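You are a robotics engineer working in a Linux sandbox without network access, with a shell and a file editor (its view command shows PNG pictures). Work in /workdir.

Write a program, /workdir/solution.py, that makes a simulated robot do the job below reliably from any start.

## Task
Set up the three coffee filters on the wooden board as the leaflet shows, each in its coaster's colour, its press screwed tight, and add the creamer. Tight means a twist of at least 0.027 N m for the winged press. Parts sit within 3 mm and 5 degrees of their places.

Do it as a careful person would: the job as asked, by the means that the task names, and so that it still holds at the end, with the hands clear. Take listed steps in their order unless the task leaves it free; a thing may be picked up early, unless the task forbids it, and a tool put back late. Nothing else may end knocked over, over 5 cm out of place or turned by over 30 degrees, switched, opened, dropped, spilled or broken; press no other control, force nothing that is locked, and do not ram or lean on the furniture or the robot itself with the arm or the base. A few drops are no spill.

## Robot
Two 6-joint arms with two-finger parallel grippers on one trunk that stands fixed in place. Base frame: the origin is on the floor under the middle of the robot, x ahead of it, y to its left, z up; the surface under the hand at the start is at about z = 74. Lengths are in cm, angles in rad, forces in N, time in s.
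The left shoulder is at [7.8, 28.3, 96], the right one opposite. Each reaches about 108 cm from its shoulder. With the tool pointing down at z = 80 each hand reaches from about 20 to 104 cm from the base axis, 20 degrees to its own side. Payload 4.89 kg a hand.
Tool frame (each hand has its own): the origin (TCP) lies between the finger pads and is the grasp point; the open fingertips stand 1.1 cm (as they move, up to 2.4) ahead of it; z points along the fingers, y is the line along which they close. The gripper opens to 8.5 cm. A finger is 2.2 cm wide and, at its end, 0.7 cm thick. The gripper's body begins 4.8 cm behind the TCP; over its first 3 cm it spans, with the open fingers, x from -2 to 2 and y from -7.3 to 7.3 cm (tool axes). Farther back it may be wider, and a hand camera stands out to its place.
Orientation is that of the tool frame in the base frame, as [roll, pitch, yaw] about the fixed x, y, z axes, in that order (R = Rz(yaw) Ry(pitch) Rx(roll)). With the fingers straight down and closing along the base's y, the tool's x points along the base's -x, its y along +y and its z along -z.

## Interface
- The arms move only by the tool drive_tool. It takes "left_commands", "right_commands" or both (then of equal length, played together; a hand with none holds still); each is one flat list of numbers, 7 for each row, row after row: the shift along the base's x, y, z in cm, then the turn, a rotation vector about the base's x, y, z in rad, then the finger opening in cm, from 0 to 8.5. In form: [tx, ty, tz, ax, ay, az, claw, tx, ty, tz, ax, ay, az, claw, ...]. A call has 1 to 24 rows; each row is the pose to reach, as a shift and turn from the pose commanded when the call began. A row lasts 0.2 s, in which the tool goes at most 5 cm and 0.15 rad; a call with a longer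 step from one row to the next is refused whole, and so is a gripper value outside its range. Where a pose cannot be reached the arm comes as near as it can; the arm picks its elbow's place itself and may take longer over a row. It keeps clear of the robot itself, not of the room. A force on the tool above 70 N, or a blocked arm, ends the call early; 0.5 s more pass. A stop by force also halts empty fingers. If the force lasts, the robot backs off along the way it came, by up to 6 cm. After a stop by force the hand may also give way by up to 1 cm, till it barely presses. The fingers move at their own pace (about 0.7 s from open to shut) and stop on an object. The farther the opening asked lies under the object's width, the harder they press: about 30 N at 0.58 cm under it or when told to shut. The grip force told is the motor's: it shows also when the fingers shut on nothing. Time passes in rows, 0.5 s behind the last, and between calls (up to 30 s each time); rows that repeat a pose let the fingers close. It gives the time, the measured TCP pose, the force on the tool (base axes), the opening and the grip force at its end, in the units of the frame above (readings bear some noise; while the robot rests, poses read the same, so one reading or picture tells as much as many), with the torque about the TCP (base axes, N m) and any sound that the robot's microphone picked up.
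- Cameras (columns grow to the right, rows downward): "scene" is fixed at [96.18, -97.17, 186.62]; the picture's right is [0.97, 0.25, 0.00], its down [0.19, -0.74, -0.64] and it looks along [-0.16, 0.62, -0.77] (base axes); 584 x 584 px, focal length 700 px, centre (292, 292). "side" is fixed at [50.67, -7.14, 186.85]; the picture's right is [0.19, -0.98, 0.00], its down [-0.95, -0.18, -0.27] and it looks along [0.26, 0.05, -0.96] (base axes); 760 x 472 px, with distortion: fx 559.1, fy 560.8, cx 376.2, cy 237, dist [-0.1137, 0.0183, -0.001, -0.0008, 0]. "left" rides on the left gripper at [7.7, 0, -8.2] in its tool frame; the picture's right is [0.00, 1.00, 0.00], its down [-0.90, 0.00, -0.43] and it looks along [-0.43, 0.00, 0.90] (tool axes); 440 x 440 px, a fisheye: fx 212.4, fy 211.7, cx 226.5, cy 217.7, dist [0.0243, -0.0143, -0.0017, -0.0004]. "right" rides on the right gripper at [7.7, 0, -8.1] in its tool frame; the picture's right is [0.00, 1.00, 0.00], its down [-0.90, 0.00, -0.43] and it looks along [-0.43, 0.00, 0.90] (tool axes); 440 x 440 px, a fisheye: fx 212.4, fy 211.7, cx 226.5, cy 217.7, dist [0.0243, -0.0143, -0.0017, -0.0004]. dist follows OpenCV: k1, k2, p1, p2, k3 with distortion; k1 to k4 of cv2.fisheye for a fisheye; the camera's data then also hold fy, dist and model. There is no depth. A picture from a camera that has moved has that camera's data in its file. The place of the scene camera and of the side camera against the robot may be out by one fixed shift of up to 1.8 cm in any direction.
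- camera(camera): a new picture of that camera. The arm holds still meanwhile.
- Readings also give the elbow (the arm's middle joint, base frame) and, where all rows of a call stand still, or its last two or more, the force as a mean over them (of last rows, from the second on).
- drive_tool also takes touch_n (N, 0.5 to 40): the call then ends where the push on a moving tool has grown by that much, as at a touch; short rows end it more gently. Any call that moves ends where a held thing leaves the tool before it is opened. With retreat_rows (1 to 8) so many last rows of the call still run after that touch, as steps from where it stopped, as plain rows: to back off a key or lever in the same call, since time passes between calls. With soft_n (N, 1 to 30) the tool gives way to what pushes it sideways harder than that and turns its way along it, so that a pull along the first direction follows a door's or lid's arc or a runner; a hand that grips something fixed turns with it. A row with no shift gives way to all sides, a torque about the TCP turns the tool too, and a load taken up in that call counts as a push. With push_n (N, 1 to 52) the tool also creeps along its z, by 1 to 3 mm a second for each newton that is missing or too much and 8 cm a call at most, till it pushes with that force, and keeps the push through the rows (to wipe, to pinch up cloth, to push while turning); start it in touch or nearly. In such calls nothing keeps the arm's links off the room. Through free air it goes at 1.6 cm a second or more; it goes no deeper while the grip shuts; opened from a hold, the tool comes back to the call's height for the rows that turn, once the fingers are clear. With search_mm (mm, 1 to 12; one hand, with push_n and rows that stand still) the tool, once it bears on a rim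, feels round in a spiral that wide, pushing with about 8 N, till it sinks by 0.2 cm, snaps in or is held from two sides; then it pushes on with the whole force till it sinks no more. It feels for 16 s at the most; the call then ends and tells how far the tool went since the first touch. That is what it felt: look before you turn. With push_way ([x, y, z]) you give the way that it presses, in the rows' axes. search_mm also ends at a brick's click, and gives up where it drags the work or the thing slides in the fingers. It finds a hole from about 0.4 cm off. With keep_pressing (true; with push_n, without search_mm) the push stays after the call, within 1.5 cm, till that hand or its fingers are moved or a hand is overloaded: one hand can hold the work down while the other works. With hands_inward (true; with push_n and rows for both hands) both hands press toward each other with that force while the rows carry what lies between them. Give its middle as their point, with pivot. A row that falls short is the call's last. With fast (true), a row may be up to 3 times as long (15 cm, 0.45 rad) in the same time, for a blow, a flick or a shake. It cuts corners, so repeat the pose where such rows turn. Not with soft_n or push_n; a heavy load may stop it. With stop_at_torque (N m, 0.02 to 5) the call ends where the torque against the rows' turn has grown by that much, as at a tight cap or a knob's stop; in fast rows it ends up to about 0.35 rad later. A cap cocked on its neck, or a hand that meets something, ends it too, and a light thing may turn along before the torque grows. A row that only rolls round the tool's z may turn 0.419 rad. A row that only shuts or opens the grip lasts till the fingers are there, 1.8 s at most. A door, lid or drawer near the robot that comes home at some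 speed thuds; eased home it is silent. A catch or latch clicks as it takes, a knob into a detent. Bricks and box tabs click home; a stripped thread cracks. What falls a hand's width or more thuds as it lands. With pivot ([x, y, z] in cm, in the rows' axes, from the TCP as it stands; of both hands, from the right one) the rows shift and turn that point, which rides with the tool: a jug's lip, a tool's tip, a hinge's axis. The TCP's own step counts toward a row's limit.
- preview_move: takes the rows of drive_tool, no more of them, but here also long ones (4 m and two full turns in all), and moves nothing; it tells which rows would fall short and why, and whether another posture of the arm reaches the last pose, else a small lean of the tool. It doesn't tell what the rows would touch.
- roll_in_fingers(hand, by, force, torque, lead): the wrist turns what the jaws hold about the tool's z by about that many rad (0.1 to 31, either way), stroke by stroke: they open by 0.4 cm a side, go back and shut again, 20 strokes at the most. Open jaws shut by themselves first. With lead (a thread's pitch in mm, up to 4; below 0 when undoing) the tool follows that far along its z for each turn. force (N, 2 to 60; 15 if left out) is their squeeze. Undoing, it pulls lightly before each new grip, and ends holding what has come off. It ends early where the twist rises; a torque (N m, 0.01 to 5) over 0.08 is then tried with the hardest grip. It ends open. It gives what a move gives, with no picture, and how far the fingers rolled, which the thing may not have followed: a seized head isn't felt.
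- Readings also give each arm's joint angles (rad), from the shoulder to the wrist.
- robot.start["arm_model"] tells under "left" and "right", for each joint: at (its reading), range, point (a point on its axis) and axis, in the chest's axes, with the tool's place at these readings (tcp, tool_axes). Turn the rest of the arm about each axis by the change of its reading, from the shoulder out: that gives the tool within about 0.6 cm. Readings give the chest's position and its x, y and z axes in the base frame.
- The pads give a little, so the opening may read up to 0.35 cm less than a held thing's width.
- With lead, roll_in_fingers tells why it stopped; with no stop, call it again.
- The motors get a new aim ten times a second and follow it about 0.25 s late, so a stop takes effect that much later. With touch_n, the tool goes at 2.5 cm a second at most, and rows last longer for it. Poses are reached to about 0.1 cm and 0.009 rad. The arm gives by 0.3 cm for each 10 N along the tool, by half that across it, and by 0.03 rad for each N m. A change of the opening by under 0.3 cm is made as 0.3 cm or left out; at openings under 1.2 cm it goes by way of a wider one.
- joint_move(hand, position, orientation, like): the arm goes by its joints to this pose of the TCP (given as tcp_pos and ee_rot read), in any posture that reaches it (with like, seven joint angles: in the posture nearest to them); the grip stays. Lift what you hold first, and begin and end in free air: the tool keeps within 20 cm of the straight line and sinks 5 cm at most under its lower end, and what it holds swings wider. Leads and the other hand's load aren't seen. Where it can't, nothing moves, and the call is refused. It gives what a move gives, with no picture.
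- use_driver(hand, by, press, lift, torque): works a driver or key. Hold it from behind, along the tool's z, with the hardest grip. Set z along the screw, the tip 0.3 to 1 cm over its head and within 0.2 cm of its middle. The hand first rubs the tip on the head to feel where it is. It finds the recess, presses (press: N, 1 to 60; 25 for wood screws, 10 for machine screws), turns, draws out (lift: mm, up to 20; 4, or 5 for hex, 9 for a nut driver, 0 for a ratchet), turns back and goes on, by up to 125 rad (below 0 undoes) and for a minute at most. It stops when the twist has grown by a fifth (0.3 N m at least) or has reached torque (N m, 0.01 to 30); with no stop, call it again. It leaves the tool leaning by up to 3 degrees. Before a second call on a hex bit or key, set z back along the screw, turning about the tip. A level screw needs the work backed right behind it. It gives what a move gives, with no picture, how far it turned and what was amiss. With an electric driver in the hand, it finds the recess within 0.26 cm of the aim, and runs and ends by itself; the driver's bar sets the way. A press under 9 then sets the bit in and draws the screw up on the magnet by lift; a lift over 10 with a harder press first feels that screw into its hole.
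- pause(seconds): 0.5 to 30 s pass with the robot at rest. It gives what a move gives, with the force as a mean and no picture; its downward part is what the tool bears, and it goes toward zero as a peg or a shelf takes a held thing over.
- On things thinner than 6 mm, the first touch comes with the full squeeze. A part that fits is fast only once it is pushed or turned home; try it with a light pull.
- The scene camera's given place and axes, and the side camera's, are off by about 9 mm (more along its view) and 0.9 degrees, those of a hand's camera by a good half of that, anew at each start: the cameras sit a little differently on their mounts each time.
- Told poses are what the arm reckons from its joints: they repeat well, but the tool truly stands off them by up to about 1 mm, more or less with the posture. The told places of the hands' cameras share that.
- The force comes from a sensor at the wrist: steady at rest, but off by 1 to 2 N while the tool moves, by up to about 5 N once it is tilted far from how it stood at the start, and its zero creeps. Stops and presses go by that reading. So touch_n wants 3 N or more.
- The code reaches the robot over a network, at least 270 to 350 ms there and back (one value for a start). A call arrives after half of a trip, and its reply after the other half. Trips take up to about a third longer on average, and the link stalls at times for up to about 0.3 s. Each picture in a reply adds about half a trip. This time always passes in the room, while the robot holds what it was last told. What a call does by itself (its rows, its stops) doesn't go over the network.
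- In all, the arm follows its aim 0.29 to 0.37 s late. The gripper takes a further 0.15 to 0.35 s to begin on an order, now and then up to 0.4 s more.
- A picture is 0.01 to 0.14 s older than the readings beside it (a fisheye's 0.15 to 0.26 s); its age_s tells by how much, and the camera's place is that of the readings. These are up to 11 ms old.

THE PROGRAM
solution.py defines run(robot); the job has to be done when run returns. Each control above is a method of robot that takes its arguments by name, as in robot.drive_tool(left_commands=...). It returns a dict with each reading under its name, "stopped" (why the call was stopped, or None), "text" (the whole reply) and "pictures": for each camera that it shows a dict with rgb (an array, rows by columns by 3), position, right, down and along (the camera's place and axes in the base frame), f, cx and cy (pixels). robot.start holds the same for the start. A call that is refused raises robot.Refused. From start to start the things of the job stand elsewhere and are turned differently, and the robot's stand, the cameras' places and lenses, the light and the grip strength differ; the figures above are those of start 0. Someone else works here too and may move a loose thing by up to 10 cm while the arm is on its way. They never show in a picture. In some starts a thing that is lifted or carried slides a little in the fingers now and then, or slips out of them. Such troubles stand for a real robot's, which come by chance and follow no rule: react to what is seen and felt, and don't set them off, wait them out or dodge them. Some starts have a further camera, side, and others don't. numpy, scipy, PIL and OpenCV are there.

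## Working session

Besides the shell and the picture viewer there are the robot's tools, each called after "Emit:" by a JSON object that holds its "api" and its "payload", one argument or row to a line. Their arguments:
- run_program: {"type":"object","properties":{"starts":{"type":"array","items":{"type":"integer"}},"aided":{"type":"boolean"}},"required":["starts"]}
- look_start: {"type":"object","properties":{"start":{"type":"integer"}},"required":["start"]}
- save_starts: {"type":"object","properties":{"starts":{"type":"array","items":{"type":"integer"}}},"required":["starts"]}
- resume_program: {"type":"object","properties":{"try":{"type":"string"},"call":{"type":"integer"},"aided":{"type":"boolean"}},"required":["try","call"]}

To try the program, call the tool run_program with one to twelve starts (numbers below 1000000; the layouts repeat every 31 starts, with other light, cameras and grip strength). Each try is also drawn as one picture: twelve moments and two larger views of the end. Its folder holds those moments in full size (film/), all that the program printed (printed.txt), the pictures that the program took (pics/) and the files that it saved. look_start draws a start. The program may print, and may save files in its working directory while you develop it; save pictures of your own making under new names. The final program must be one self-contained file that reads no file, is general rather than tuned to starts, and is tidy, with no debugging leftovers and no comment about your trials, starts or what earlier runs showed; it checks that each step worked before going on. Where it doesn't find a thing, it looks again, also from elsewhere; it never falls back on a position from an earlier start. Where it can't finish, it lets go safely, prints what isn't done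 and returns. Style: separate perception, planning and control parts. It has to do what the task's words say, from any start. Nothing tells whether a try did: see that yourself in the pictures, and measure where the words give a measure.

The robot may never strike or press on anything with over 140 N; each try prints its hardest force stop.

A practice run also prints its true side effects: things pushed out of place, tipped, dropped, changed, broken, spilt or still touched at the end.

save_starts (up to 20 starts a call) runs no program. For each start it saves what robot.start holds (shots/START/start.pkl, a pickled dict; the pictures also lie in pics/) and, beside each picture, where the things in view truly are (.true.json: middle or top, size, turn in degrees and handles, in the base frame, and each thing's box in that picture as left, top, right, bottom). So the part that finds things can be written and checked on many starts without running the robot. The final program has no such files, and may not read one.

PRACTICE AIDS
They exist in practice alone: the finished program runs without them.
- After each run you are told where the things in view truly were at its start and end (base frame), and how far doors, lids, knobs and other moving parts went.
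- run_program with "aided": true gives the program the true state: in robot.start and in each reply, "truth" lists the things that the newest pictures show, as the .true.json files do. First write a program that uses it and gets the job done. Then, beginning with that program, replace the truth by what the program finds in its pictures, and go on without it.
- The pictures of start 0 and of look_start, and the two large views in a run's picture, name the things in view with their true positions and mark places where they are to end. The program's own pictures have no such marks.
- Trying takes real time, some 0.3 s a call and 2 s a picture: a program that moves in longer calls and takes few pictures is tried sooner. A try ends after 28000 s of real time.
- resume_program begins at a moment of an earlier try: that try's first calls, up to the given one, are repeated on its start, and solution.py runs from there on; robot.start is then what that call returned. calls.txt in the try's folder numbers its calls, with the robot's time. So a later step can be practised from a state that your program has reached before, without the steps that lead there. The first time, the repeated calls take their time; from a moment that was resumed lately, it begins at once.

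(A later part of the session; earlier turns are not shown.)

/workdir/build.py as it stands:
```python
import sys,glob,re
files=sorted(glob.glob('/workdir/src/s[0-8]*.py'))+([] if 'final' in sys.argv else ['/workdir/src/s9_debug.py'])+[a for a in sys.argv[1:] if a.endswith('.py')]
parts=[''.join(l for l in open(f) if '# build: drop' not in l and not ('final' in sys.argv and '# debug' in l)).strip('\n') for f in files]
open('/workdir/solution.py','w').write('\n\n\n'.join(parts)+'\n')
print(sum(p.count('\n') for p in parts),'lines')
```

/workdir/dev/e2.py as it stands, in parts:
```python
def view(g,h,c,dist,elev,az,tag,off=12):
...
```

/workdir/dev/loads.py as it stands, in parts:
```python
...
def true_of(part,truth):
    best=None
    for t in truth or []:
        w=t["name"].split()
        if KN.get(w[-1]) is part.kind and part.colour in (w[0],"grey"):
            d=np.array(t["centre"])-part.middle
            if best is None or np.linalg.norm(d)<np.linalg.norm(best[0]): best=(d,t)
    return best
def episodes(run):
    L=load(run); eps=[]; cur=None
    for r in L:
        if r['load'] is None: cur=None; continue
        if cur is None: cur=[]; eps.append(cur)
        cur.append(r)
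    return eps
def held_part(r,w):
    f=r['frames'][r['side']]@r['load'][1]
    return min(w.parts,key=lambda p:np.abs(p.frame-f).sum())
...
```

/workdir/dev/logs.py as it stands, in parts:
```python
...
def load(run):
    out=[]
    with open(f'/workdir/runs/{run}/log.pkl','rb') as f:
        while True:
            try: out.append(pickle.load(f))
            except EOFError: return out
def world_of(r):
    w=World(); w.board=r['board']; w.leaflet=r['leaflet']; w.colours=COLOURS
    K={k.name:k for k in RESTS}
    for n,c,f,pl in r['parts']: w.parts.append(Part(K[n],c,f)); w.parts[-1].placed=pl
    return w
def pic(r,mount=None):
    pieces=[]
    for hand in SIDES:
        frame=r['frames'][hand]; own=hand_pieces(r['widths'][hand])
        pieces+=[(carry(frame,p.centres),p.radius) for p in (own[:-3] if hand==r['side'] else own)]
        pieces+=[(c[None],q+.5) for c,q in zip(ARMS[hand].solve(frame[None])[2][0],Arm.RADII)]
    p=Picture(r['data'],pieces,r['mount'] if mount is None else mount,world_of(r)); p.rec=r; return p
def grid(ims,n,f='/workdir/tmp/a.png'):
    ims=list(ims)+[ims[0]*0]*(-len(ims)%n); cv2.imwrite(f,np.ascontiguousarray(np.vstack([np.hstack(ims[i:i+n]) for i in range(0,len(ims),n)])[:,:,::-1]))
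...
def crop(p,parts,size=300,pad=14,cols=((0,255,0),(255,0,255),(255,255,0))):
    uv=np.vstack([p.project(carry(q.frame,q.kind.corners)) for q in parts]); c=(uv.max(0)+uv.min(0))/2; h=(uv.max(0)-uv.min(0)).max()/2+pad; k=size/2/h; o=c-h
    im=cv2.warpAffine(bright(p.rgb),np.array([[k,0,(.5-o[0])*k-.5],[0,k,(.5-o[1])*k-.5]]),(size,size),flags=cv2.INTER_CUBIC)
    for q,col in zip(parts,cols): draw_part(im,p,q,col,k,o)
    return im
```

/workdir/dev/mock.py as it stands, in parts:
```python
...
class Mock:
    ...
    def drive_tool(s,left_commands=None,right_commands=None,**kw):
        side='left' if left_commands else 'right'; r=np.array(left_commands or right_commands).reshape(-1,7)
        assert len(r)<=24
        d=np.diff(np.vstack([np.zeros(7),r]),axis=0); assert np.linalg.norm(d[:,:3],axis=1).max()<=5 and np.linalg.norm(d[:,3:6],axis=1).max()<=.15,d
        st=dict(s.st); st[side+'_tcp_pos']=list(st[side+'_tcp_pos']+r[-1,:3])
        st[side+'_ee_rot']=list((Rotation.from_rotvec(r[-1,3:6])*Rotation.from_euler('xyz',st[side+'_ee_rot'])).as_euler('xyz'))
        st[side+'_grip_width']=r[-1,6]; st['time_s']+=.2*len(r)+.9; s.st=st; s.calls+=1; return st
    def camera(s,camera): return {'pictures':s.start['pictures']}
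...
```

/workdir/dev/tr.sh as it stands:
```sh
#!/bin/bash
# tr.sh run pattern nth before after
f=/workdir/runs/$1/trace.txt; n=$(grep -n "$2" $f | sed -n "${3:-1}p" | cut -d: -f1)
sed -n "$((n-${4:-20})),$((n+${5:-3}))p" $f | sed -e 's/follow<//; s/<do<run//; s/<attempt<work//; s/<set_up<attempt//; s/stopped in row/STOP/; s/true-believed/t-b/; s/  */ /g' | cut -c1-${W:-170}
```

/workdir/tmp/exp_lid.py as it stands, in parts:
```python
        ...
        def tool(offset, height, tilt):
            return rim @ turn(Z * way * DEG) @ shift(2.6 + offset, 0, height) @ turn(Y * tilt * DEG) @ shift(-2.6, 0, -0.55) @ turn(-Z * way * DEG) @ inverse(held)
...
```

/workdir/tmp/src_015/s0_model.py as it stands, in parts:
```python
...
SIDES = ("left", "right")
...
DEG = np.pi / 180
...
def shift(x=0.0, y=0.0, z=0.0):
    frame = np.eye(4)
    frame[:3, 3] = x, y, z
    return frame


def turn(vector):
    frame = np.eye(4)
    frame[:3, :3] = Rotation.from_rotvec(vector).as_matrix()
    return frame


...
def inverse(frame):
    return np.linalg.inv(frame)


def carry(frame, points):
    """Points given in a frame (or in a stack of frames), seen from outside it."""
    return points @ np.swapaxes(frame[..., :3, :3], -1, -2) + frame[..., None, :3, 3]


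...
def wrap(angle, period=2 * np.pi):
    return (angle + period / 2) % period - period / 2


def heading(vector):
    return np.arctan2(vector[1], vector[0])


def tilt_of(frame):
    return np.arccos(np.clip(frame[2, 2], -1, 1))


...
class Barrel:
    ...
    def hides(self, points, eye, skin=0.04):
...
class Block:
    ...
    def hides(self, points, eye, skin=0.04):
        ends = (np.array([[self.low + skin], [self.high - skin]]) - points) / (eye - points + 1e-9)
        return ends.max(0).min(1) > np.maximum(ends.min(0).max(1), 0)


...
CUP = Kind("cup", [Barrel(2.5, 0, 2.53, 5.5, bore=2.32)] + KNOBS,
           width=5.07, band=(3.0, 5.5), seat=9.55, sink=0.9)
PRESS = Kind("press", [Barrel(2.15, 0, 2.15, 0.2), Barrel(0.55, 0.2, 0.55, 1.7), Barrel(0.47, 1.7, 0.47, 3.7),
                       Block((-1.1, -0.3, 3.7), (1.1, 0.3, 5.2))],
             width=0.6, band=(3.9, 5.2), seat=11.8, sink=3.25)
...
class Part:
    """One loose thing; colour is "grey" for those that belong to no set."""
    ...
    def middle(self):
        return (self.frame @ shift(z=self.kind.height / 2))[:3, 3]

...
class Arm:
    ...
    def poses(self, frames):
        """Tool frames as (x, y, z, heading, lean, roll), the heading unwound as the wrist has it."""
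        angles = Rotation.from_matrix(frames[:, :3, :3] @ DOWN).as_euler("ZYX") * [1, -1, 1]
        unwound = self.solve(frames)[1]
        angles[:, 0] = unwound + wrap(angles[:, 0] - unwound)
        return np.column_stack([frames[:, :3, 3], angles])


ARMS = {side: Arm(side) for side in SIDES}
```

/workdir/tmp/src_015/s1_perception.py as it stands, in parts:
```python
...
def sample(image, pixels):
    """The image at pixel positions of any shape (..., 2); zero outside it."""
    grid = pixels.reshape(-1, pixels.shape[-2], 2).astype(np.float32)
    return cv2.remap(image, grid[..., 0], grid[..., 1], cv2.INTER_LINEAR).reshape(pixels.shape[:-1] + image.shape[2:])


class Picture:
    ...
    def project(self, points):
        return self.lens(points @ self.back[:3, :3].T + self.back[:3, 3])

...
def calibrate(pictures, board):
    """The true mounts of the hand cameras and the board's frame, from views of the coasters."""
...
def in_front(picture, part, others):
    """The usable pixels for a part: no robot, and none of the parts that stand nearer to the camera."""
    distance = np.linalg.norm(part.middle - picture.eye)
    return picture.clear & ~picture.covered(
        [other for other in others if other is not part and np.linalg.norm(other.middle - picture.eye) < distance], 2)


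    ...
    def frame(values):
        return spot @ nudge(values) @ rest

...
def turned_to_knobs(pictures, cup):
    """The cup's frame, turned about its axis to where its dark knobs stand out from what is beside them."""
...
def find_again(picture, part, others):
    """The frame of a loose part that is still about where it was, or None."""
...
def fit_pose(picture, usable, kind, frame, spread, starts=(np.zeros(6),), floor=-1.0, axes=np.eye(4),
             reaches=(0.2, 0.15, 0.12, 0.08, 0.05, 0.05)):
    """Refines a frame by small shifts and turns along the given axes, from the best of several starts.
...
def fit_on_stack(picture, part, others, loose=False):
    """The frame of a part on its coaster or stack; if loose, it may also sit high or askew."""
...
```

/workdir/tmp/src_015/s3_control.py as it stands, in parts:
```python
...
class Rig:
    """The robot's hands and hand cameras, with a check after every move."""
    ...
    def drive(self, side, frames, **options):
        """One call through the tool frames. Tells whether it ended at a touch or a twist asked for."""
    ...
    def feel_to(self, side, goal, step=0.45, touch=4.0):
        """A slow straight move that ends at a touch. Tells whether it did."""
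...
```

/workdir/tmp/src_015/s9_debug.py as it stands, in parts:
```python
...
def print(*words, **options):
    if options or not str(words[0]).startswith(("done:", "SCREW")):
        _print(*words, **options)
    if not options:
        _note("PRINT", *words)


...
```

```bash
cd /workdir && cat > dev/t_knobs.py <<'EOF'
from loads import *
rows=[]
for run in sys.argv[1:]:
    for r in load(run):
        if not r['where'].startswith('knobs') or not r['truth']: continue
        w=world_of(r); p=pic(r); tool=r['frames'][r['side']]
        cup=min((q for q in w.parts if q.kind is CUP),key=lambda q:np.linalg.norm(q.middle[:2]-tool[:2,3]))
        t=true_of(cup,r['truth'])
        if t is None: continue
        d,t=t
        f=turned_to_knobs([p],cup); e1=wrap(heading(f[:,0])/DEG-t['yaw'],180)
        c2=Part(CUP,cup.colour,f); f2,fit=fit_on_stack(p,c2,w.parts); c2.frame=shift(*(f2-f)[:2,3])@f
        f3=turned_to_knobs([p],c2); e2=wrap(heading(f3[:,0])/DEG-t['yaw'],180)
        f4,fit4=fit_pose(p,p.clear,CUP,f3,(0.1,0.1,0.03,1e-4,1e-4,0.1),floor=0.85,axes=shift(*f3[:3,3]),reaches=(0.15,0.1,0.08,0.05,0.05)); e3=wrap(heading(f4[:,0])/DEG-t['yaw'],180)
        rel=wrap(heading(tool[:,0])/DEG-t['yaw'],180)
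        rows.append((abs(rel),e1,e2,e3,np.hypot(*d[:2]),np.hypot(*(np.array(t['centre'])-c2.middle)[:2]),fit.support))
rows=np.array(rows)
for lo,hi in ((0,20),(20,45),(45,70),(70,91)):
    s=rows[(rows[:,0]>=lo)&(rows[:,0]<hi)]
    print(lo,hi,len(s),'rms',np.sqrt((s[:,1:4]**2).mean(0)),'max',np.abs(s[:,1:4]).max(0),'pos',s[:,4:].mean(0))
EOF
cd dev; OMP_NUM_THREADS=1 python3 t_knobs.py 015_start{1,2,3,4,5,6}; grep -h "TRUTH knobs.*cup" ../runs/015_start1/trace.txt | tail -12 | cut -c1-140
```

```text
0 20 24 rms [29.3  29.16 29.41] max [86.14 86.14 86.75] pos [0.13 0.11 0.64]
20 45 33 rms [3.55 1.14 0.86] max [7.99 3.99 2.05] pos [0.19 0.1  0.63]
45 70 51 rms [8.29 1.69 0.46] max [35.93  3.99  1.2 ] pos [0.2  0.09 0.64]
70 91 50 rms [1.88 1.99 0.67] max [4.14 4.11 2.68] pos [0.15 0.1  0.68]
[ 465   963.0]    TRUTH knobs gold cup true-believed [0.19 0.09 0.  ] true [73.0, -5.1, 86.3] tilt 0 / 0.0 yaw 106.0 / 102
[ 467   964.9]    TRUTH knobs gold cup true-believed [0.19 0.09 0.  ] true [73.0, -5.1, 86.3] tilt 0 / 0.0 yaw 95.0 / -90
[ 602  1265.5]    TRUTH knobs blue cup true-believed [0.22 0.2  0.  ] true [73.1, -15.5, 86.3] tilt 0 / 0.0 yaw -137.0 / 123
[ 609  1279.2]    TRUTH knobs blue cup true-believed [0.22 0.1  0.  ] true [73.1, -15.6, 86.3] tilt 0 / 0.0 yaw -138.0 / -139
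[ 611  1282.0]    TRUTH knobs blue cup true-believed [0.12 0.   0.  ] true [73.0, -15.7, 86.3] tilt 0 / 0.0 yaw -138.0 / -57
[ 618  1296.3]    TRUTH knobs blue cup true-believed [0.12 0.1  0.  ] true [73.0, -15.6, 86.3] tilt 0 / 0.0 yaw -139.0 / 41
[ 620  1299.1]    TRUTH knobs blue cup true-believed [0.22 0.1  0.  ] true [73.1, -15.6, 86.3] tilt 1 / 0.0 yaw 139.0 / 139
[ 627  1313.4]    TRUTH knobs blue cup true-believed [0.22 0.1  0.  ] true [73.1, -15.6, 86.3] tilt 0 / 0.0 yaw 50.0 / 49
[ 634  1327.6]    TRUTH knobs blue cup true-believed [0.12 0.1  0.  ] true [73.0, -15.6, 86.3] tilt 0 / 0.0 yaw -77.0 / -79
[ 636  1329.6]    TRUTH knobs blue cup true-believed [0.12 0.1  0.  ] true [73.0, -15.6, 86.3] tilt 0 / 0.0 yaw -89.0 / 87
[ 643  1344.0]    TRUTH knobs blue cup true-believed [0.12 0.1  0.  ] true [73.0, -15.6, 86.3] tilt 0 / 0.0 yaw 106.0 / 103
[ 645  1346.0]    TRUTH knobs blue cup true-believed [0.12 0.1  0.  ] true [73.0, -15.6, 86.3] tilt 0 / 0.0 yaw 93.0 / 91
```

```bash
cd /workdir && grep -n "LOOK 106" -A8 runs/015_start2/trace.txt | cut -c1-170
```

```text
592:[ 404   843.5] LOOK 106 right bring<set_up<attempt<work
593-[ 404   843.5]    LOAD moved [ 0.03 -0.03  0.02] [ 0.  0. -0.]
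594-[ 404   843.5]    TRUTH load press true-believed [-0.08 -0.03  0.01] true [73.0, -0.1, 92.8] tilt 0 / 0.5 yaw -28.0 / 150
595-[ 405   846.0] R 4  [73.21 -0.18 96.07] [-28.   1.   0.] w 0.0 0.59 41.3 F [ 0.5 -0.7  0.6] Tz 0.04   follow<shift_to<bring<set_up
596-[ 406   850.4] R 19 {'touch_n': 3.0} [73.18 -0.05 92.16] [-29.   1.   0.] w 0.0 0.59 41.6 F [ 0.8 -0.9  0.2] Tz 0.02 stopped in row 18 (right hand)  feel_to<bring<set
597-[ 407   852.0] R 1  [73.17 -0.05 92.16] [-29.   1.   0.] w 1.99 2.0 0.0 F [ 0.6 -0.9  0.2] Tz 0.02   open_to<release<set_up<attempt
598-[ 408   854.3] R 7  [73.13 -0.07 98.21] [-29.   1.   0.] w 1.99 2.0 0.0 F [ 0.6 -0.9 -0.3] Tz 0.01   follow<shift_to<release<set_up
599-[ 408   854.3] PRINT done: the press of the gold filter
600-[ 409   858.4] R 15  [73.15 -0.04 97.89] [60.  0.  0.] w 1.99 2.0 0.0 F [ 0.5 -1.   0.4] Tz 0.04   follow<go<tighten<attempt
```

```bash
cd /workdir/dev && cat > t_knobs2.py <<'EOF'
from loads import *
ims=[]
for run in sys.argv[1:]:
    for r in load(run):
        if not r['where'].startswith('knobs') or not r['truth']: continue
        w=world_of(r); tool=r['frames'][r['side']]
        cup=min((q for q in w.parts if q.kind is CUP),key=lambda q:np.linalg.norm(q.middle[:2]-tool[:2,3]))
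        t=true_of(cup,r['truth'])
        if t is None: continue
        d,t=t; rel=wrap(heading(tool[:,0])/DEG-t['yaw'],180)
        if abs(rel)>20: continue
        p=pic(r)
        f=turned_to_knobs([p],cup); e1=wrap(heading(f[:,0])/DEG-t['yaw'],180)
        print(run,r['index'],cup.colour,round(rel),round(e1))
        if abs(e1)>10 or len(ims)<1: ims.append(crop(p,[Part(CUP,cup.colour,f)],size=400,pad=10))
grid(ims[:6],3)
EOF
OMP_NUM_THREADS=1 python3 t_knobs2.py 015_start{1,2,3,4,5,6} | tr '\n' ';'
```

```text
015_start1 145 blue -9 80;015_start1 147 blue -9 81;015_start2 74 red 19 -3;015_start2 108 gold -9 -2;015_start2 110 gold -8 -1;015_start2 121 blue 16 2;015_start2 123 blue 18 2;015_start3 103 blue 6 -1;015_start3 105 blue 8 -86;015_start4 103 gold -7 -3;015_start4 105 gold -6 -2;015_start4 106 gold -14 -2;015_start4 107 gold -14 -4;015_start4 108 gold -13 0;015_start4 109 gold -14 -4;015_start4 110 gold -14 -3;015_start4 111 gold -13 -2;015_start5 98 gold 15 -2;015_start5 99 gold 15 -6;015_start5 100 gold 16 -2;015_start5 101 gold 16 -5;015_start5 102 gold 15 -6;015_start6 75 red -10 -1;015_start6 77 red -9 0;
```

View /workdir/tmp/a.png

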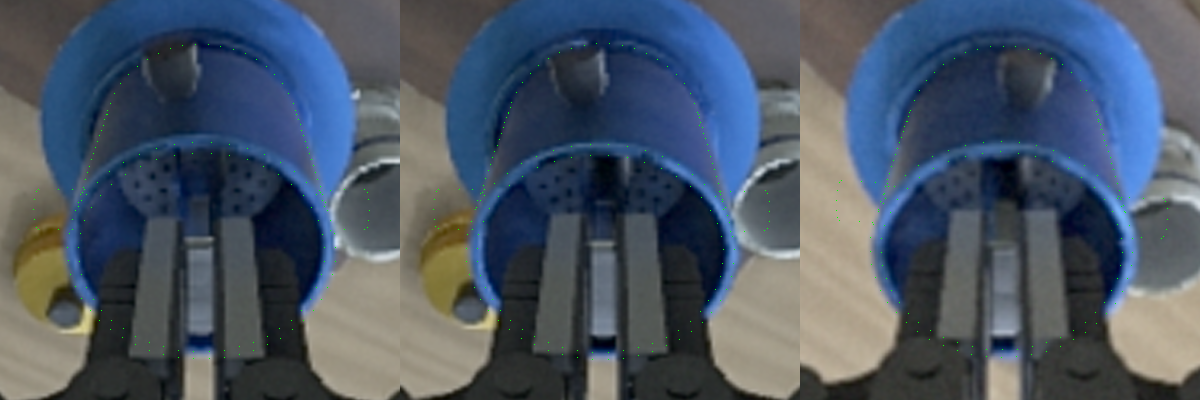

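```bash
cd /workdir/dev && cat > t_knobs.py <<'EOF'
from loads import *
import time
rows=[]; t0=time.time()
def fit_knobs(p,cup,others,step=10):
    f2,fit=fit_on_stack(p,cup,others); f=shift(*(f2-cup.frame)[:2,3])@cup.frame
    starts=[np.eye(6)[5]*a*DEG for a in range(0,180,step)]
    return fit_pose(p,in_front(p,cup,others),CUP,f,(0.1,0.1,0.03,1e-4,1e-4,0.1),starts,floor=0.85,axes=shift(*f[:3,3]),reaches=(0.15,0.1,0.08,0.05,0.05))
for run in sys.argv[1:]:
    for r in load(run):
        if not r['where'].startswith('knobs') or not r['truth']: continue
        w=world_of(r); p=pic(r); tool=r['frames'][r['side']]
        cup=min((q for q in w.parts if q.kind is CUP),key=lambda q:np.linalg.norm(q.middle[:2]-tool[:2,3]))
        t=true_of(cup,r['truth'])
        if t is None: continue
        d,t=t
        others=[q for q in w.parts if q.kind is not PRESS]
        f2,fit=fit_on_stack(p,cup,others); f=shift(*(f2-cup.frame)[:2,3])@cup.frame
        fits=[fit_pose(p,in_front(p,cup,others),CUP,f,(0.1,0.1,0.03,1e-4,1e-4,0.1),[np.eye(6)[5]*a*DEG],floor=0.85,axes=shift(*f[:3,3]),reaches=(0.15,0.1,0.08,0.05,0.05)) for a in range(0,180,10)]
        errs=np.array([wrap(heading(g[:,0])/DEG-t['yaw'],180) for g,_ in fits]); sup=np.array([q.support for _,q in fits]); cnt=np.array([q.count for _,q in fits])
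        tot=(sup-0.4)*cnt
        rel=wrap(heading(tool[:,0])/DEG-t['yaw'],180)
        good=abs(errs)<4
        rows.append((abs(rel),errs[sup.argmax()],errs[tot.argmax()],sup[good].max(initial=0)-sup[~good].max(),tot[good].max(initial=0)-tot[~good].max()))
rows=np.array(rows)
for lo,hi in ((0,20),(20,45),(45,70),(70,91)):
    s=rows[(rows[:,0]>=lo)&(rows[:,0]<hi)]
    print(lo,hi,len(s),'rms',np.sqrt((s[:,1:3]**2).mean(0)),'max',np.abs(s[:,1:3]).max(0),'bad',(np.abs(s[:,1:3])>4).sum(0),'margin',np.percentile(s[:,3:],[0,10,50],axis=0).T.round(3).tolist())
print(time.time()-t0)
EOF
OMP_NUM_THREADS=1 python3 t_knobs.py 015_start{1,2,3,4,5,6}; cd ..; cat > tmp/exp_press.py <<'EOF'
def run(robot):
    np.set_printoptions(suppress=True, linewidth=200, precision=2)
    rig = Rig(robot); side = "right"; rig.opening[side] = 0.0
    t0 = rig.frame(side)
    def truth():
        t = robot.camera(camera=side)["truth"]
        return [(x["name"][5:8], x["centre"], x["tilt"], x["yaw"]) for x in t if x["name"] in ("winged press", "gold brewing cup", "gold drip plate") and abs(x["centre"][1]) < 2]
    print(truth())
    rig.drive(side, [shift(0.12, 0.0, 0.3) @ t0] * 3)
    rig.feel_to(side, shift(0.12, 0, -1.5) @ t0, 0.25, 3.0)
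    print(rig.frame(side)[:3, 3], truth())
    r = robot.drive_tool(right_commands=[0.0] * 7, push_n=4, search_mm=3, push_way=[0, 0, -1])
    print(r["text"][:700]); print(r["stopped"])
    print(truth())
EOF
python3 build.py final tmp/exp_press.py
```

```text
0 20 24 rms [39.77 55.55] max [79.62 88.34] bad [10 14] margin [[-0.027, -0.018, 0.006], [-5.56, -3.744, -0.714]]
20 45 33 rms [21.47 38.05] max [78.92 87.95] bad [11 14] margin [[-0.617, -0.019, 0.011], [-23.98, -2.769, 0.179]]
45 70 51 rms [1.09 3.79] max [ 3.75 25.58] bad [0 2] margin [[0.004, 0.036, 0.061], [-1.554, 2.863, 7.029]]
70 91 50 rms [0.67 0.67] max [2.51 2.51] bad [0 0] margin [[0.016, 0.038, 0.063], [0.667, 4.182, 7.006]]
31.088306188583374
1962 lines
```

Emit:
{"api": "resume_program", "payload": {
  "try": "015_start2",
  "call": 406,
  "aided": true
}}

```text
start 2: the program ran to its end; ended at 868 s after 6 calls; force stops 0; side effects: phin press0 is still touched; picture: runs/019_start2/film.png
truly, at the start (base frame, cm): short glass middle [83.2, 31.3, 77.8], turned -61.0 degrees; red drip plate middle [91.1, -3.0, 74.9], turned -100.0 degrees; red brewing cup middle [97.2, -45.8, 76.7], turned 158.0 degrees; red phin lid middle [72.4, 22.5, 75.9], turned 112.0 degrees; short glass middle [86.0, 22.0, 77.8], turned -9.0 degrees; gold drip plate middle [90.4, -17.7, 74.9], turned -41.0 degrees; gold brewing cup middle [84.8, -43.7, 76.7], turned -73.0 degrees; gold phin lid middle [76.5, 44.1, 75.9], turned 53.0 degrees; short glass middle [56.8, 14.1, 77.8], turned -179.0 degrees; blue drip plate middle [91.7, 8.5, 74.9], turned -70.0 degrees; blue brewing cup middle [90.1, -30.3, 76.7], turned -32.0 degrees; blue phin lid middle [64.5, 34.4, 75.9], turned 99.0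 degrees; china creamer middle [63.6, 23.2, 76.5], turned 89.0 degrees; winged press middle [75.7, -32.8, 75.6], turned 163.0 degrees; winged press middle [65.0, -29.5, 75.6], turned 67.0 degrees; winged press middle [58.8, -41.3, 75.6], turned 1.0 degrees
truly, at the end (base frame, cm): short glass middle [73.1, -10.5, 79.6], turned -136.0 degrees; red drip plate middle [73.2, 10.6, 83.6], turned -59.0 degrees; red brewing cup middle [73.2, 10.5, 86.3], turned -93.0 degrees; red phin lid middle [72.4, 22.5, 75.9], turned 112.0 degrees; short glass middle [73.0, -0.1, 79.6], turned -55.0 degrees; gold drip plate middle [73.0, 0.0, 83.6], turned -81.0 degrees; gold brewing cup middle [73.1, 0.0, 86.3], turned -100.0 degrees; gold phin lid middle [76.5, 44.1, 75.9], turned 53.0 degrees; short glass middle [73.1, 10.6, 79.6], turned -153.0 degrees; blue drip plate middle [73.0, -10.6, 83.6], turned -116.0 degrees; blue brewing cup middle [73.1, -10.5, 86.3], turned 16.0 degrees; blue phin lid middle [64.5, 34.4, 75.9], turned 99.0 degrees; china creamer middle [73.0, -18.0, 78.3], turned 14.0 degrees; winged press middle [73.1, 0.0, 87.7], turned -28.0 degrees; winged press middle [58.9, -18.0, 75.6], turned 135.0 degrees; winged press middle [73.2, 10.5, 87.4], turned -168.0 degrees
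[('dri', [73.0, 0.0, 83.6], 0, -86.0), ('bre', [73.0, 0.0, 86.3], 0, -104.0), ('d p', [73.0, 0.0, 88.4], 0, -28.0)]
[73.33 -0.01 92.27] [('dri', [73.0, 0.0, 83.6], 0, -86.0), ('bre', [73.0, 0.0, 86.3], 0, -104.0), ('d p', [73.2, 0.1, 88.5], 0, -28.0)]
time_s: 867.7
left_tcp_pos: [41.99, 25.01, 102.99]
left_ee_rot: [3.133, -0.002, 3.136]
left_force: [0.3, 0.0, 0.4]
left_mean force: [0.01, 0.01, 0.26]
left_torque: [0.03, 0.03, 0.01]
left_grip_width: 8.51
left_grip_force: 0.1
left_joint angles: [0.103, -0.244, 0.0, 2.073, 1.826, 1.578, 0.098]
left_elbow: [-4.29, 42.4, 137.19]
right_tcp_pos: [73.22, -0.02, 91.45]
right_ee_rot: [3.134, 0.009, 2.642]
right_force: [0.7, -0.6, 1.3]
right_mean force: [0.36, -0.92, 3.95]
right_torque: [0.06, 0.18, 0.04]
right_grip_width: 0.59
right_grip_force: 41.3
right_joint angles: [0.389, 0.785, 0.0, 1.054, 1.852, 1.573, 0.888]
right_elbow: [33.6, -29.9, 125.98]
right joints allow a turn about the tool's z of: 
stopped in row 1 (right hand): it sank and bears again, or is held from two sides; the commanded pose is now the measured one
[('dri', [73.0, 0.0, 83.6], 0, -81.0), ('bre', [73.1, 0.0, 86.3], 0, -100.0), ('d p', [73.1, 0.0, 87.7], 0, -28.0)]
```

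```bash
cd /workdir/dev && cat > t_knobs.py <<'EOF'
from loads import *
import time
def ttk(pictures, cup, k=0.7, reg=0.3, dark=0.0):
    frames = np.array([cup.frame @ turn(Z * angle) for angle in np.arange(0, 360, 2) * DEG])
    points = carry(frames, np.array(list(itertools.product((2.85, 3.1, 3.35), (-0.2, 0, 0.2), (3.5, 3.8)))))
    back, tally = inverse(cup.frame), np.zeros((2, len(frames)))
    for picture in pictures:
        pixels = picture.project(points)
        hidden = CUP.solids[0].hides(carry(back, points).reshape(-1, 3), carry(back, picture.eye[None])[0])
        seen = ~hidden.reshape(len(frames), -1) * sample(picture.clear.view(np.uint8), pixels)
        hues = sample(picture.hues, pixels)
        strange = np.hypot(hues[..., 0] + 0.15, hues[..., 1] - 0.2) + k * hues[..., 2]
        beside = np.minimum(np.roll(strange, 9, 0), np.roll(strange, -9, 0))
        tally += np.array([((np.clip(beside - strange, -0.1, 0.6)-dark*np.clip(strange,0,1)) * seen).mean(1), seen.mean(1)])
    score, count = sum(np.roll(tally, step + half, 1) for step in range(-2, 3) for half in (0, 90))/5
    return frames[(score/(count+reg)).argmax()]
rows=[]; t0=time.time()
V=[(0.7,1e3,0),(0.7,0.3,0),(0.7,0.3,0.5),(0.4,0.3,0),(0.4,0.3,0.5),(1.0,0.3,0.5),(0.7,1e3,0.5)]
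for run in sys.argv[1:]:
    for r in load(run):
        if not r['where'].startswith('knobs') or not r['truth']: continue
        w=world_of(r); p=pic(r); tool=r['frames'][r['side']]
        cup=min((q for q in w.parts if q.kind is CUP),key=lambda q:np.linalg.norm(q.middle[:2]-tool[:2,3]))
        t=true_of(cup,r['truth'])
        if t is None: continue
        d,t=t
        others=[q for q in w.parts if q.kind is not PRESS]
        f2,fit=fit_on_stack(p,cup,others); cup.frame=shift(*(f2-cup.frame)[:2,3])@cup.frame
        row=[abs(wrap(heading(tool[:,0])/DEG-t['yaw'],180))]
        for v in V:
            f=ttk([p],cup,*v); row.append(wrap(heading(f[:,0])/DEG-t['yaw'],180))
            if v==V[2]:
                g,_=fit_pose(p,in_front(p,cup,others),CUP,f,(0.1,0.1,0.03,1e-4,1e-4,0.1),floor=0.85,axes=shift(*f[:3,3]),reaches=(0.15,0.1,0.08,0.05,0.05)); e=wrap(heading(g[:,0])/DEG-t['yaw'],180)
        rows.append(row+[e])
rows=np.array(rows)
for lo,hi in ((0,20),(20,45),(45,70),(70,91)):
    s=rows[(rows[:,0]>=lo)&(rows[:,0]<hi)]
    print(lo,hi,len(s),'rms',np.sqrt((s[:,1:]**2).mean(0)),'bad',(np.abs(s[:,1:])>7).sum(0),np.abs(s[:,-1]).max())
EOF
OMP_NUM_THREADS=1 python3 t_knobs.py 015_start{1,2,3,4,5,6} 014_start{1,2,3,4}
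```

```text
0 20 25 rms [28.58  1.36  1.36  0.97  0.97  1.43 22.8   0.66] bad [3 0 0 0 0 0 2 0] 1.7254783436152934
20 45 36 rms [0.96 0.96 0.96 0.98 0.98 1.37 0.96 0.77] bad [0 0 0 0 0 0 0 0] 1.6365119285494245
45 70 71 rms [4.19 1.46 1.47 1.48 1.49 1.47 4.12 0.58] bad [1 0 0 0 0 0 1 0] 1.8885336551697378
70 91 69 rms [1.95 1.34 1.31 1.97 2.05 1.18 1.83 0.54] bad [0 0 0 0 0 0 0 0] 2.6850156473330458
```

```bash
cd /workdir/dev && cat > t_hand.py <<'EOF'
from loads import *
from collections import defaultdict
res=defaultdict(list)
SP=(0.08, 0.05, 0.08, 0.002, 0.012, 0.002)
def fits(p,tool,part,others):
    down=-tool[2,:3]
    starts=[np.append(d*down,np.zeros(3)) for d in (0,0.35,0.7,1.1,-0.35)]+[np.array([0,0,0,0,a*DEG,0]) for a in (-16,-8,8,16)]
    us=in_front(p,part,others)
    return [fit_pose(p,us,part.kind,part.frame,SP,[s],axes=tool) for s in starts]
for run in sys.argv[1:]:
    for ep in episodes(run):
        r=ep[0]
        if not r['truth']: continue
        w=world_of(r); part=held_part(r,w); tool=r['frames'][r['side']]; p=pic(r); t=true_of(part,r['truth'])
        if t is None: continue
        true=np.array(t[1]['centre']); base=part.frame.copy()
        lean=ARMS[r['side']].poses(tool[None])[0,4]/DEG
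        key=part.kind.name+('*' if abs(lean)>40 else '')
        for slide in (0,0.5):
            part.frame=shift(z=slide)@base
            F=fits(p,tool,part,w.parts); sup=np.array([f.support for _,f in F])
            mid=lambda f:(f@shift(z=part.kind.height/2))[:3,3]
            err=[mid(f)-true for f,_ in F]
            far=np.array([np.linalg.norm(mid(f)-mid(F[0][0]))>0.2 or abs(tilt_of(f)-tilt_of(F[0][0]))>4*DEG for f,_ in F])
            b=sup.argmax()
            res[key,slide].append((np.hypot(*(mid(base)-true)[:2]),np.hypot(*err[0][:2]),abs(err[0][2]),np.hypot(*err[b][:2]),abs(err[b][2]),sup[0],sup[far].max(initial=0)-sup[0],F[0][1].count))
for k in sorted(res):
    a=np.array(res[k]); print(k,len(a),'kin xy %.2f | exp xy %.2f z %.2f | best xy %.2f z %.2f'%tuple(np.sqrt((a[:,:5]**2).mean(0))),'sup',np.percentile(a[:,5],[0,50]),'alt-exp',np.percentile(a[:,6],[0,50,90,100]),'n',np.percentile(a[:,7],[0,50]))
EOF
OMP_NUM_THREADS=1 python3 t_hand.py 015_start{1,2,3,4,5,6} 014_start{1,2,3,4}
```

```text
('creamer', 0) 10 kin xy 0.23 | exp xy 0.18 z 0.08 | best xy 0.18 z 0.11 sup [0.38 0.46] alt-exp [-0.12 -0.06  0.02  0.05] n [114. 125.]
('creamer', 0.5) 10 kin xy 0.23 | exp xy 0.23 z 0.43 | best xy 0.19 z 0.07 sup [0.18 0.23] alt-exp [0.05 0.21 0.27 0.29] n [115.  124.5]
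('cup', 0) 29 kin xy 0.09 | exp xy 0.10 z 0.04 | best xy 0.10 z 0.04 sup [0.53 0.67] alt-exp [-0.29 -0.18 -0.09  0.08] n [115. 119.]
('cup', 0.5) 29 kin xy 0.09 | exp xy 0.13 z 0.38 | best xy 0.10 z 0.05 sup [0.24 0.46] alt-exp [0.11 0.22 0.27 0.46] n [109. 114.]
('drip plate', 0) 30 kin xy 0.11 | exp xy 0.12 z 0.03 | best xy 0.12 z 0.03 sup [0.64 0.69] alt-exp [-0.38 -0.14 -0.11 -0.08] n [181. 192.]
('drip plate', 0.5) 30 kin xy 0.11 | exp xy 0.10 z 0.29 | best xy 0.12 z 0.04 sup [0.32 0.51] alt-exp [-0.19  0.18  0.33  0.46] n [175. 189.]
('glass', 0) 30 kin xy 0.12 | exp xy 0.12 z 0.05 | best xy 0.12 z 0.07 sup [0.47 0.63] alt-exp [-0.21 -0.11 -0.08 -0.06] n [120. 123.]
('glass', 0.5) 30 kin xy 0.12 | exp xy 0.13 z 0.43 | best xy 0.12 z 0.06 sup [0.26 0.42] alt-exp [0.05 0.21 0.3  0.35] n [116. 121.]
('lid', 0) 14 kin xy 0.12 | exp xy 0.14 z 0.04 | best xy 0.16 z 0.04 sup [0.49 0.52] alt-exp [-0.18 -0.07 -0.02  0.01] n [154.  158.5]
('lid', 0.5) 14 kin xy 0.12 | exp xy 0.11 z 0.39 | best xy 0.14 z 0.08 sup [0.34 0.42] alt-exp [0.   0.08 0.18 0.21] n [151.  154.5]
('press', 0) 11 kin xy 0.11 | exp xy 0.14 z 0.08 | best xy 0.26 z 0.39 sup [0.33 0.56] alt-exp [-0.05  0.01  0.04  0.1 ] n [ 7. 91.]
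('press', 0.5) 11 kin xy 0.11 | exp xy 0.11 z 0.40 | best xy 0.21 z 0.45 sup [0.28 0.47] alt-exp [0.02 0.08 0.21 0.41] n [ 4. 90.]
('press*', 0) 22 kin xy 0.05 | exp xy 0.07 z 0.12 | best xy 0.08 z 0.41 sup [0.36 0.56] alt-exp [-0.22 -0.11  0.05  0.17] n [  5. 104.]
('press*', 0.5) 22 kin xy 0.05 | exp xy 0.07 z 0.45 | best xy 0.08 z 0.26 sup [0.21 0.37] alt-exp [0.   0.24 0.29 0.34] n [  7. 102.]
```

```bash
cd /workdir/dev && python3 - <<'EOF'
from loads import *
import re
for run in [f'013_start{i}' for i in (7,8)]+[f'015_start{i}' for i in range(1,7)]:
    L=load(run); b=L[-1]['board']; 
    fin={}
    for r in L:
        for t in r['truth'] or []:
            if abs(t['centre'][0]-73)<0.6 and t['centre'][2]>78: fin[t['name'].split()[-1],round(t['centre'][1])]=t['centre']
    y0=round(b[1,3]/5)*5
    def off(kind): return [(round(c[0]-73,1),round(wrap(c[1]-y0,10.5),1)) for (k,_),c in fin.items() if k==kind][:3]
    print(run,(b[:2,3]-[73,y0]).round(2),round(heading(b[:,0])/DEG,2),'glass',[tuple(map(float,x)) for x in off('glass')],'cup',[tuple(map(float,x)) for x in off('cup')])
L=load('015_start2')
for r in L[:20]: print(r['index'],r['side'],r['where'][:25],ARMS[r['side']].poses(r['frames'][r['side']][None])[0]*[1,1,1,57.3,57.3,57.3])
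EOF
```

```text
013_start7 [4.5 0. ] -2.0 glass [] cup []
013_start8 [ 5.25 -0.5 ] -2.0 glass [] cup []
015_start1 [-0.02 -0.07] 0.07 glass [(0.1, 0.0), (0.0, -0.1), (0.0, -0.1)] cup [(0.1, -0.1), (0.0, -0.1), (-0.1, -0.2)]
015_start2 [ 0.16 -0.05] -0.25 glass [(0.1, 0.0), (0.1, 0.0), (0.1, 0.0)] cup [(0.2, -4.1), (0.2, 0.0), (0.1, 0.0)]
015_start3 [-0.    0.04] -0.14 glass [(0.0, 0.0), (-0.1, 0.0), (0.1, 0.1)] cup [(0.1, -4.0), (0.2, 0.0), (0.2, 0.1)]
015_start4 [0.09 0.04] -0.04 glass [(0.1, 0.0), (0.1, 0.0), (0.1, 0.0)] cup [(0.2, 0.0), (0.1, 0.1), (0.2, 0.1)]
015_start5 [ 0.07 -0.01] 0.01 glass [(0.1, 0.0), (0.0, 0.0), (0.0, 0.0)] cup [(0.1, -4.1), (0.3, 0.0), (0.1, 0.0)]
015_start6 [-0.04 -0.11] -0.11 glass [(-0.1, 0.0), (0.1, -0.1), (0.0, 0.0)] cup [(-0.1, -0.1), (0.0, 0.0), (-0.1, 0.2)]
0 right find_board<get_bearings<a [ 69.97  -4.94 100.06   0.32  -0.    -0.09]
1 right look_at<get_bearings<atte [76.27 -2.05 91.52 30.   -9.91  0.09]
2 right look_at<get_bearings<atte [ 71.2    0.12  91.55 105.01 -10.2    0.09]
3 right look_at<get_bearings<atte [70.7  -7.19 91.94 59.91 20.17  0.02]
4 right look_at<get_bearings<atte [ 69.11  -3.37  91.83 -14.99  19.83  -0.38]
5 right look_at<get_bearings<atte [ 75.54  -7.46  91.6  -44.9   -9.8    0.21]
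6 right look_at<survey<get_bearin [ 86.97 -18.94  98.54 -74.98 -10.08   0.03]
7 right look_at<survey<get_bearin [  91.18  -46.77   98.54 -120.02   -9.97    0.21]
8 right look_at<survey<get_bearin [ 63.91 -49.06  98.55 -75.04 -10.31  -0.21]
9 right look_at<survey<get_bearin [ 59.86 -22.16  98.57 -89.99  -9.68   0.09]
10 left look_at<get_bearings<atte [ 76.66  -5.46  91.52 -14.7   -9.8    0.32]
11 left look_at<get_bearings<atte [ 75.61  -0.98  91.66  45.01 -10.2   -0.09]
12 left look_at<get_bearings<atte [68.98 -4.26 91.89  0.09 20.11  0.09]
13 left look_at<get_bearings<atte [ 70.67  -1.36  91.81 -60.2   20.     0.09]
14 left look_at<get_bearings<atte [  71.23   -8.59   91.57 -104.89  -10.2    -0.03]
15 left look_at<survey<get_bearin [ 62.92  12.43  98.53 -60.03  -9.97  -0.21]
16 left look_at<survey<get_bearin [ 65.93  35.69  98.62 -89.88  -9.97   0.03]
17 left look_at<survey<get_bearin [  89.94   35.28   98.51 -120.31   -9.8     0.09]
18 left look_at<survey<get_bearin [  83.37   11.79   98.51 -164.83  -10.08   -0.21]
19 left pick<fetch<set_up<attempt [57.03 14.17 87.79 -0.44  0.17  0.09]
```

```bash
cd /workdir && W=130 dev/tr.sh 015_start5 "done: screwing the blue" 1 62 0 | grep -v "LOOK\|knobs press\|open_to" | cut -c1-125
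```

```text
[ 459 980.5] TRUTH knobs blue cup t-b [0.08 0.06 0. ] true [73.0, -20.5, 86.3] tilt 0 / 0.0 yaw -5.0 / 176
[ 461 986.8] R 13 [ 72.97 -20.6 93.41] [29. -0. 0.] w 1.8 1.81 0.0 F [1.4 0.7 0.1] Tz 0.0 spin<let_go<wind<screw_down
[ 462 988.6] R 4 [ 73.05 -20.47 93.12] [30. -0. 0.] w 1.8 1.81 0.0 F [1.4 0.8 0.1] Tz 0.0 shift_to<take_hold<wind
[ 463 990.6] R 5 {'touch_n': 4.0} [ 72.92 -20.55 91.46] [30. 0. -0.] w 1.8 1.81 0.1 F [1.5 0.7 0.3] Tz -0.01 feel_to<take_hol
[ 465 994.6] R 6 {'push_n': 14.0} [ 73.04 -20.5 91.39] [-60. -0. 0.] w 0.0 0.6 24.8 F [ 0.7 2.3 13.5] Tz 0.0 spin<wind<screw_
[ 466 994.6] TRUTH knobs blue cup t-b [ 0.18 -0.04 0. ] true [73.1, -20.6, 86.3] tilt 1 / 0.0 yaw -6.0 / -6
[ 466 994.6] PRINT SCREW 2 0.01 14.0
[ 467 997.4] R 6 {'push_n': 14.0} [ 73.06 -20.54 91.34] [-151. -1. -0.] w 0.0 0.6 24.6 F [ 2.4 1.5 13.5] Tz 0.0 spin<wind<scr
[ 468 997.4] TRUTH knobs blue cup t-b [ 0.08 -0.04 0. ] true [73.0, -20.6, 86.3] tilt 0 / 0.0 yaw -6.0 / -6
[ 468 997.4] PRINT SCREW 0 0.01 14.0
[ 470 1003.9] R 13 [ 72.91 -20.6 93.43] [29. 1. 0.] w 1.8 1.81 0.0 F [1.3 1. 0.1] Tz 0.01 spin<let_go<wind<screw_down
[ 471 1005.7] R 4 [ 73.03 -20.56 93.11] [29. 0. 0.] w 1.8 1.81 0.0 F [ 1.5 0.8 -0.2] Tz 0.01 shift_to<take_hold<wind
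[ 472 1007.7] R 5 {'touch_n': 4.0} [ 73.01 -20.49 91.46] [30. 0. -0.] w 1.8 1.81 0.1 F [1.6 0.2 0.1] Tz -0.01 feel_to<take_ho
[ 474 1011.6] R 6 {'push_n': 14.0} [ 73.07 -20.54 91.37] [-60. 0. 0.] w 0.0 0.6 24.7 F [ 1.7 0.2 13.4] Tz 0.01 spin<wind<scre
[ 475 1011.6] TRUTH knobs blue cup t-b [0.08 0.06 0. ] true [73.0, -20.5, 86.3] tilt 0 / 0.0 yaw -7.0 / 170
[ 475 1011.6] PRINT SCREW 4 0.02 14.0
[ 476 1014.6] R 6 {'push_n': 14.0} [ 73.02 -20.51 91.34] [-150. -1. 0.] w 0.0 0.6 24.6 F [ 1.5 0.1 13.2] Tz 0.03 spin<wind<sc
[ 477 1014.6] TRUTH knobs blue cup t-b [0.18 0.06 0. ] true [73.1, -20.5, 86.3] tilt 0 / 0.0 yaw -89.0 / -94
[ 477 1014.6] PRINT SCREW 84 0.04 14.0
[ 479 1020.8] R 13 [ 72.94 -20.48 93.43] [30. 1. -0.] w 1.8 1.81 0.1 F [ 1.5 0.7 -0.2] Tz -0.01 spin<let_go<wind<screw_down
[ 480 1022.6] R 4 [ 73. -20.6 93.12] [30. 0. 0.] w 1.8 1.81 0.1 F [ 1.5 0.9 -0.3] Tz 0.02 shift_to<take_hold<wind
[ 481 1024.6] R 5 {'touch_n': 4.0} [ 72.98 -20.48 91.48] [30. 0. 0.] w 1.8 1.81 0.1 F [1.4 0.7 0.4] Tz 0.01 feel_to<take_hold
[ 483 1028.7] R 6 {'push_n': 14.0} [ 73.1 -20.5 91.42] [-60. 1. 0.] w 0.0 0.6 24.8 F [ 1. 1.2 13.2] Tz 0.04 spin<wind<screw_d
[ 484 1028.7] TRUTH knobs blue cup t-b [ 0.28 -0.04 0. ] true [73.2, -20.6, 86.3] tilt 0 / 0.0 yaw -180.0 / 4
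[ 484 1028.7] PRINT SCREW 82 0.03 14.0
[ 485 1031.5] R 6 {'push_n': 22.0} [ 73.15 -20.44 91.19] [-150. -1. 1.] w 0.0 0.6 24.4 F [ 1.9 0.7 19.7] Tz 0.07 spin<wind<sc
[ 486 1031.5] TRUTH knobs blue cup t-b [0.18 0.06 0. ] true [73.1, -20.5, 86.3] tilt 0 / 0.0 yaw 90.0 / 86
[ 486 1031.5] PRINT SCREW -82 0.06 22.0
[ 488 1037.6] R 13 [ 72.99 -20.48 92.96] [29. 1. -1.] w 1.8 1.81 0.0 F [1.4 0.2 0.1] Tz -0.01 spin<let_go<wind<align
[ 489 1039.4] R 4 [ 73.04 -20.6 93.14] [29. -0. -0.] w 1.8 1.81 0.0 F [ 1.7 1.1 -0.1] Tz -0.01 shift_to<take_hold<wind
[ 490 1041.4] R 5 {'touch_n': 4.0} [ 73.02 -20.48 91.44] [30. 0. 0.] w 1.8 1.81 0.1 F [1.7 0.7 0.4] Tz 0.01 feel_to<take_hold
[ 492 1045.9] R 9 {'push_n': 14.0} [ 73.1 -20.51 91.37] [-134. -1. 0.] w 0.0 0.6 24.3 F [ 1.4 0.2 13.5] Tz 0.04 spin<wind<ali
[ 493 1045.9] TRUTH knobs blue cup t-b [0.18 0.06 0. ] true [73.1, -20.5, 86.3] tilt 0 / 0.0 yaw -73.0 / -78
[ 494 1047.9] R 2 {'push_n': 14.0} [ 73.09 -20.46 91.36] [-146. -1. -0.] w 0.0 0.6 24.4 F [ 1.5 0.9 13.7] Tz 0.03 spin<wind<a
[ 495 1047.9] TRUTH knobs blue cup t-b [0.18 0.16 0. ] true [73.1, -20.4, 86.3] tilt 0 / 0.0 yaw -85.0 / -88
[ 497 1052.7] R 5 [ 72.97 -20.49 93.43] [-146. -1. -0.] w 1.8 1.81 0.1 F [ 1.3 0.9 -0.2] Tz 0.01 spin<let_go<tighten<attempt
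[ 497 1052.7] PRINT done: screwing the blue filter's press tight
```

```bash
cd /workdir/dev && cat > t_cal.py <<'EOF'
from loads import *
for run in [f'013_start{i}' for i in (7,8)]+[f'015_start{i}' for i in range(1,7)]:
    L=load(run); b0=L[1]['board']; y0=round(L[-1]['board'][1,3]/5)*5
    out=[]
    for sel in ((0,5),(0,9)):
        P={s:[pic(r,np.eye(4)) for r in L[1:19] if r['side']==s][sel[0]:sel[1]] for s in SIDES}
        b,m,sup=calibrate(P,b0)
        errs={s:[] for s in SIDES}
        for r in L[19:]:
            if r['where'].startswith('pick') and r['truth']:
                w=world_of(r); p=pic(r,m[r['side']]); tool=r['frames'][r['side']]
                q=min(w.parts,key=lambda q:np.linalg.norm(q.middle-tool[:3,3]))
                if q.kind in (PRESS,) : continue
                f=find_again(p,q,w.parts)
                if f is None: continue
                q.frame=f; t=true_of(q,r['truth'])
                if t: errs[r['side']].append(t[0][:2])
        out.append(f"{(b[:2,3]-[73,y0]).round(2)} {heading(b[:,0])/DEG:.2f} sup {sup:.2f} rms "+' '.join(f"{np.sqrt((np.array(e)**2).sum(1).mean()):.2f}" if e else '-' for e in errs.values()))
    print(run,' | '.join(out))
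EOF
OMP_NUM_THREADS=1 python3 t_cal.py
```

```text
013_start7 [4.87 0.01] -0.02 sup 0.84 rms - - | [4.87 0.02] -0.06 sup 0.84 rms - -
013_start8 [ 4.99 -0.02] -0.42 sup 0.84 rms - - | [ 4.97 -0.02] -0.02 sup 0.83 rms - -
015_start1 [-0.02 -0.07] 0.07 sup 0.83 rms 0.05 0.07 | [-0.01 -0.06] -0.11 sup 0.83 rms 0.06 0.07
015_start2 [ 0.16 -0.05] -0.25 sup 0.83 rms 0.18 0.13 | [ 0.14 -0.05] 0.01 sup 0.83 rms 0.18 0.16
015_start3 [-0.    0.04] -0.14 sup 0.85 rms 0.10 0.07 | [-0.01  0.04] 0.02 sup 0.84 rms 0.10 0.07
015_start4 [0.09 0.04] -0.04 sup 0.82 rms 0.22 0.12 | [0.08 0.04] 0.03 sup 0.82 rms 0.21 0.14
015_start5 [ 0.07 -0.01] 0.01 sup 0.85 rms 0.14 0.12 | [ 0.07 -0.01] -0.02 sup 0.85 rms 0.13 0.12
015_start6 [-0.04 -0.11] -0.11 sup 0.84 rms 0.13 0.12 | [-0.05 -0.11] -0.08 sup 0.84 rms 0.13 0.12
```

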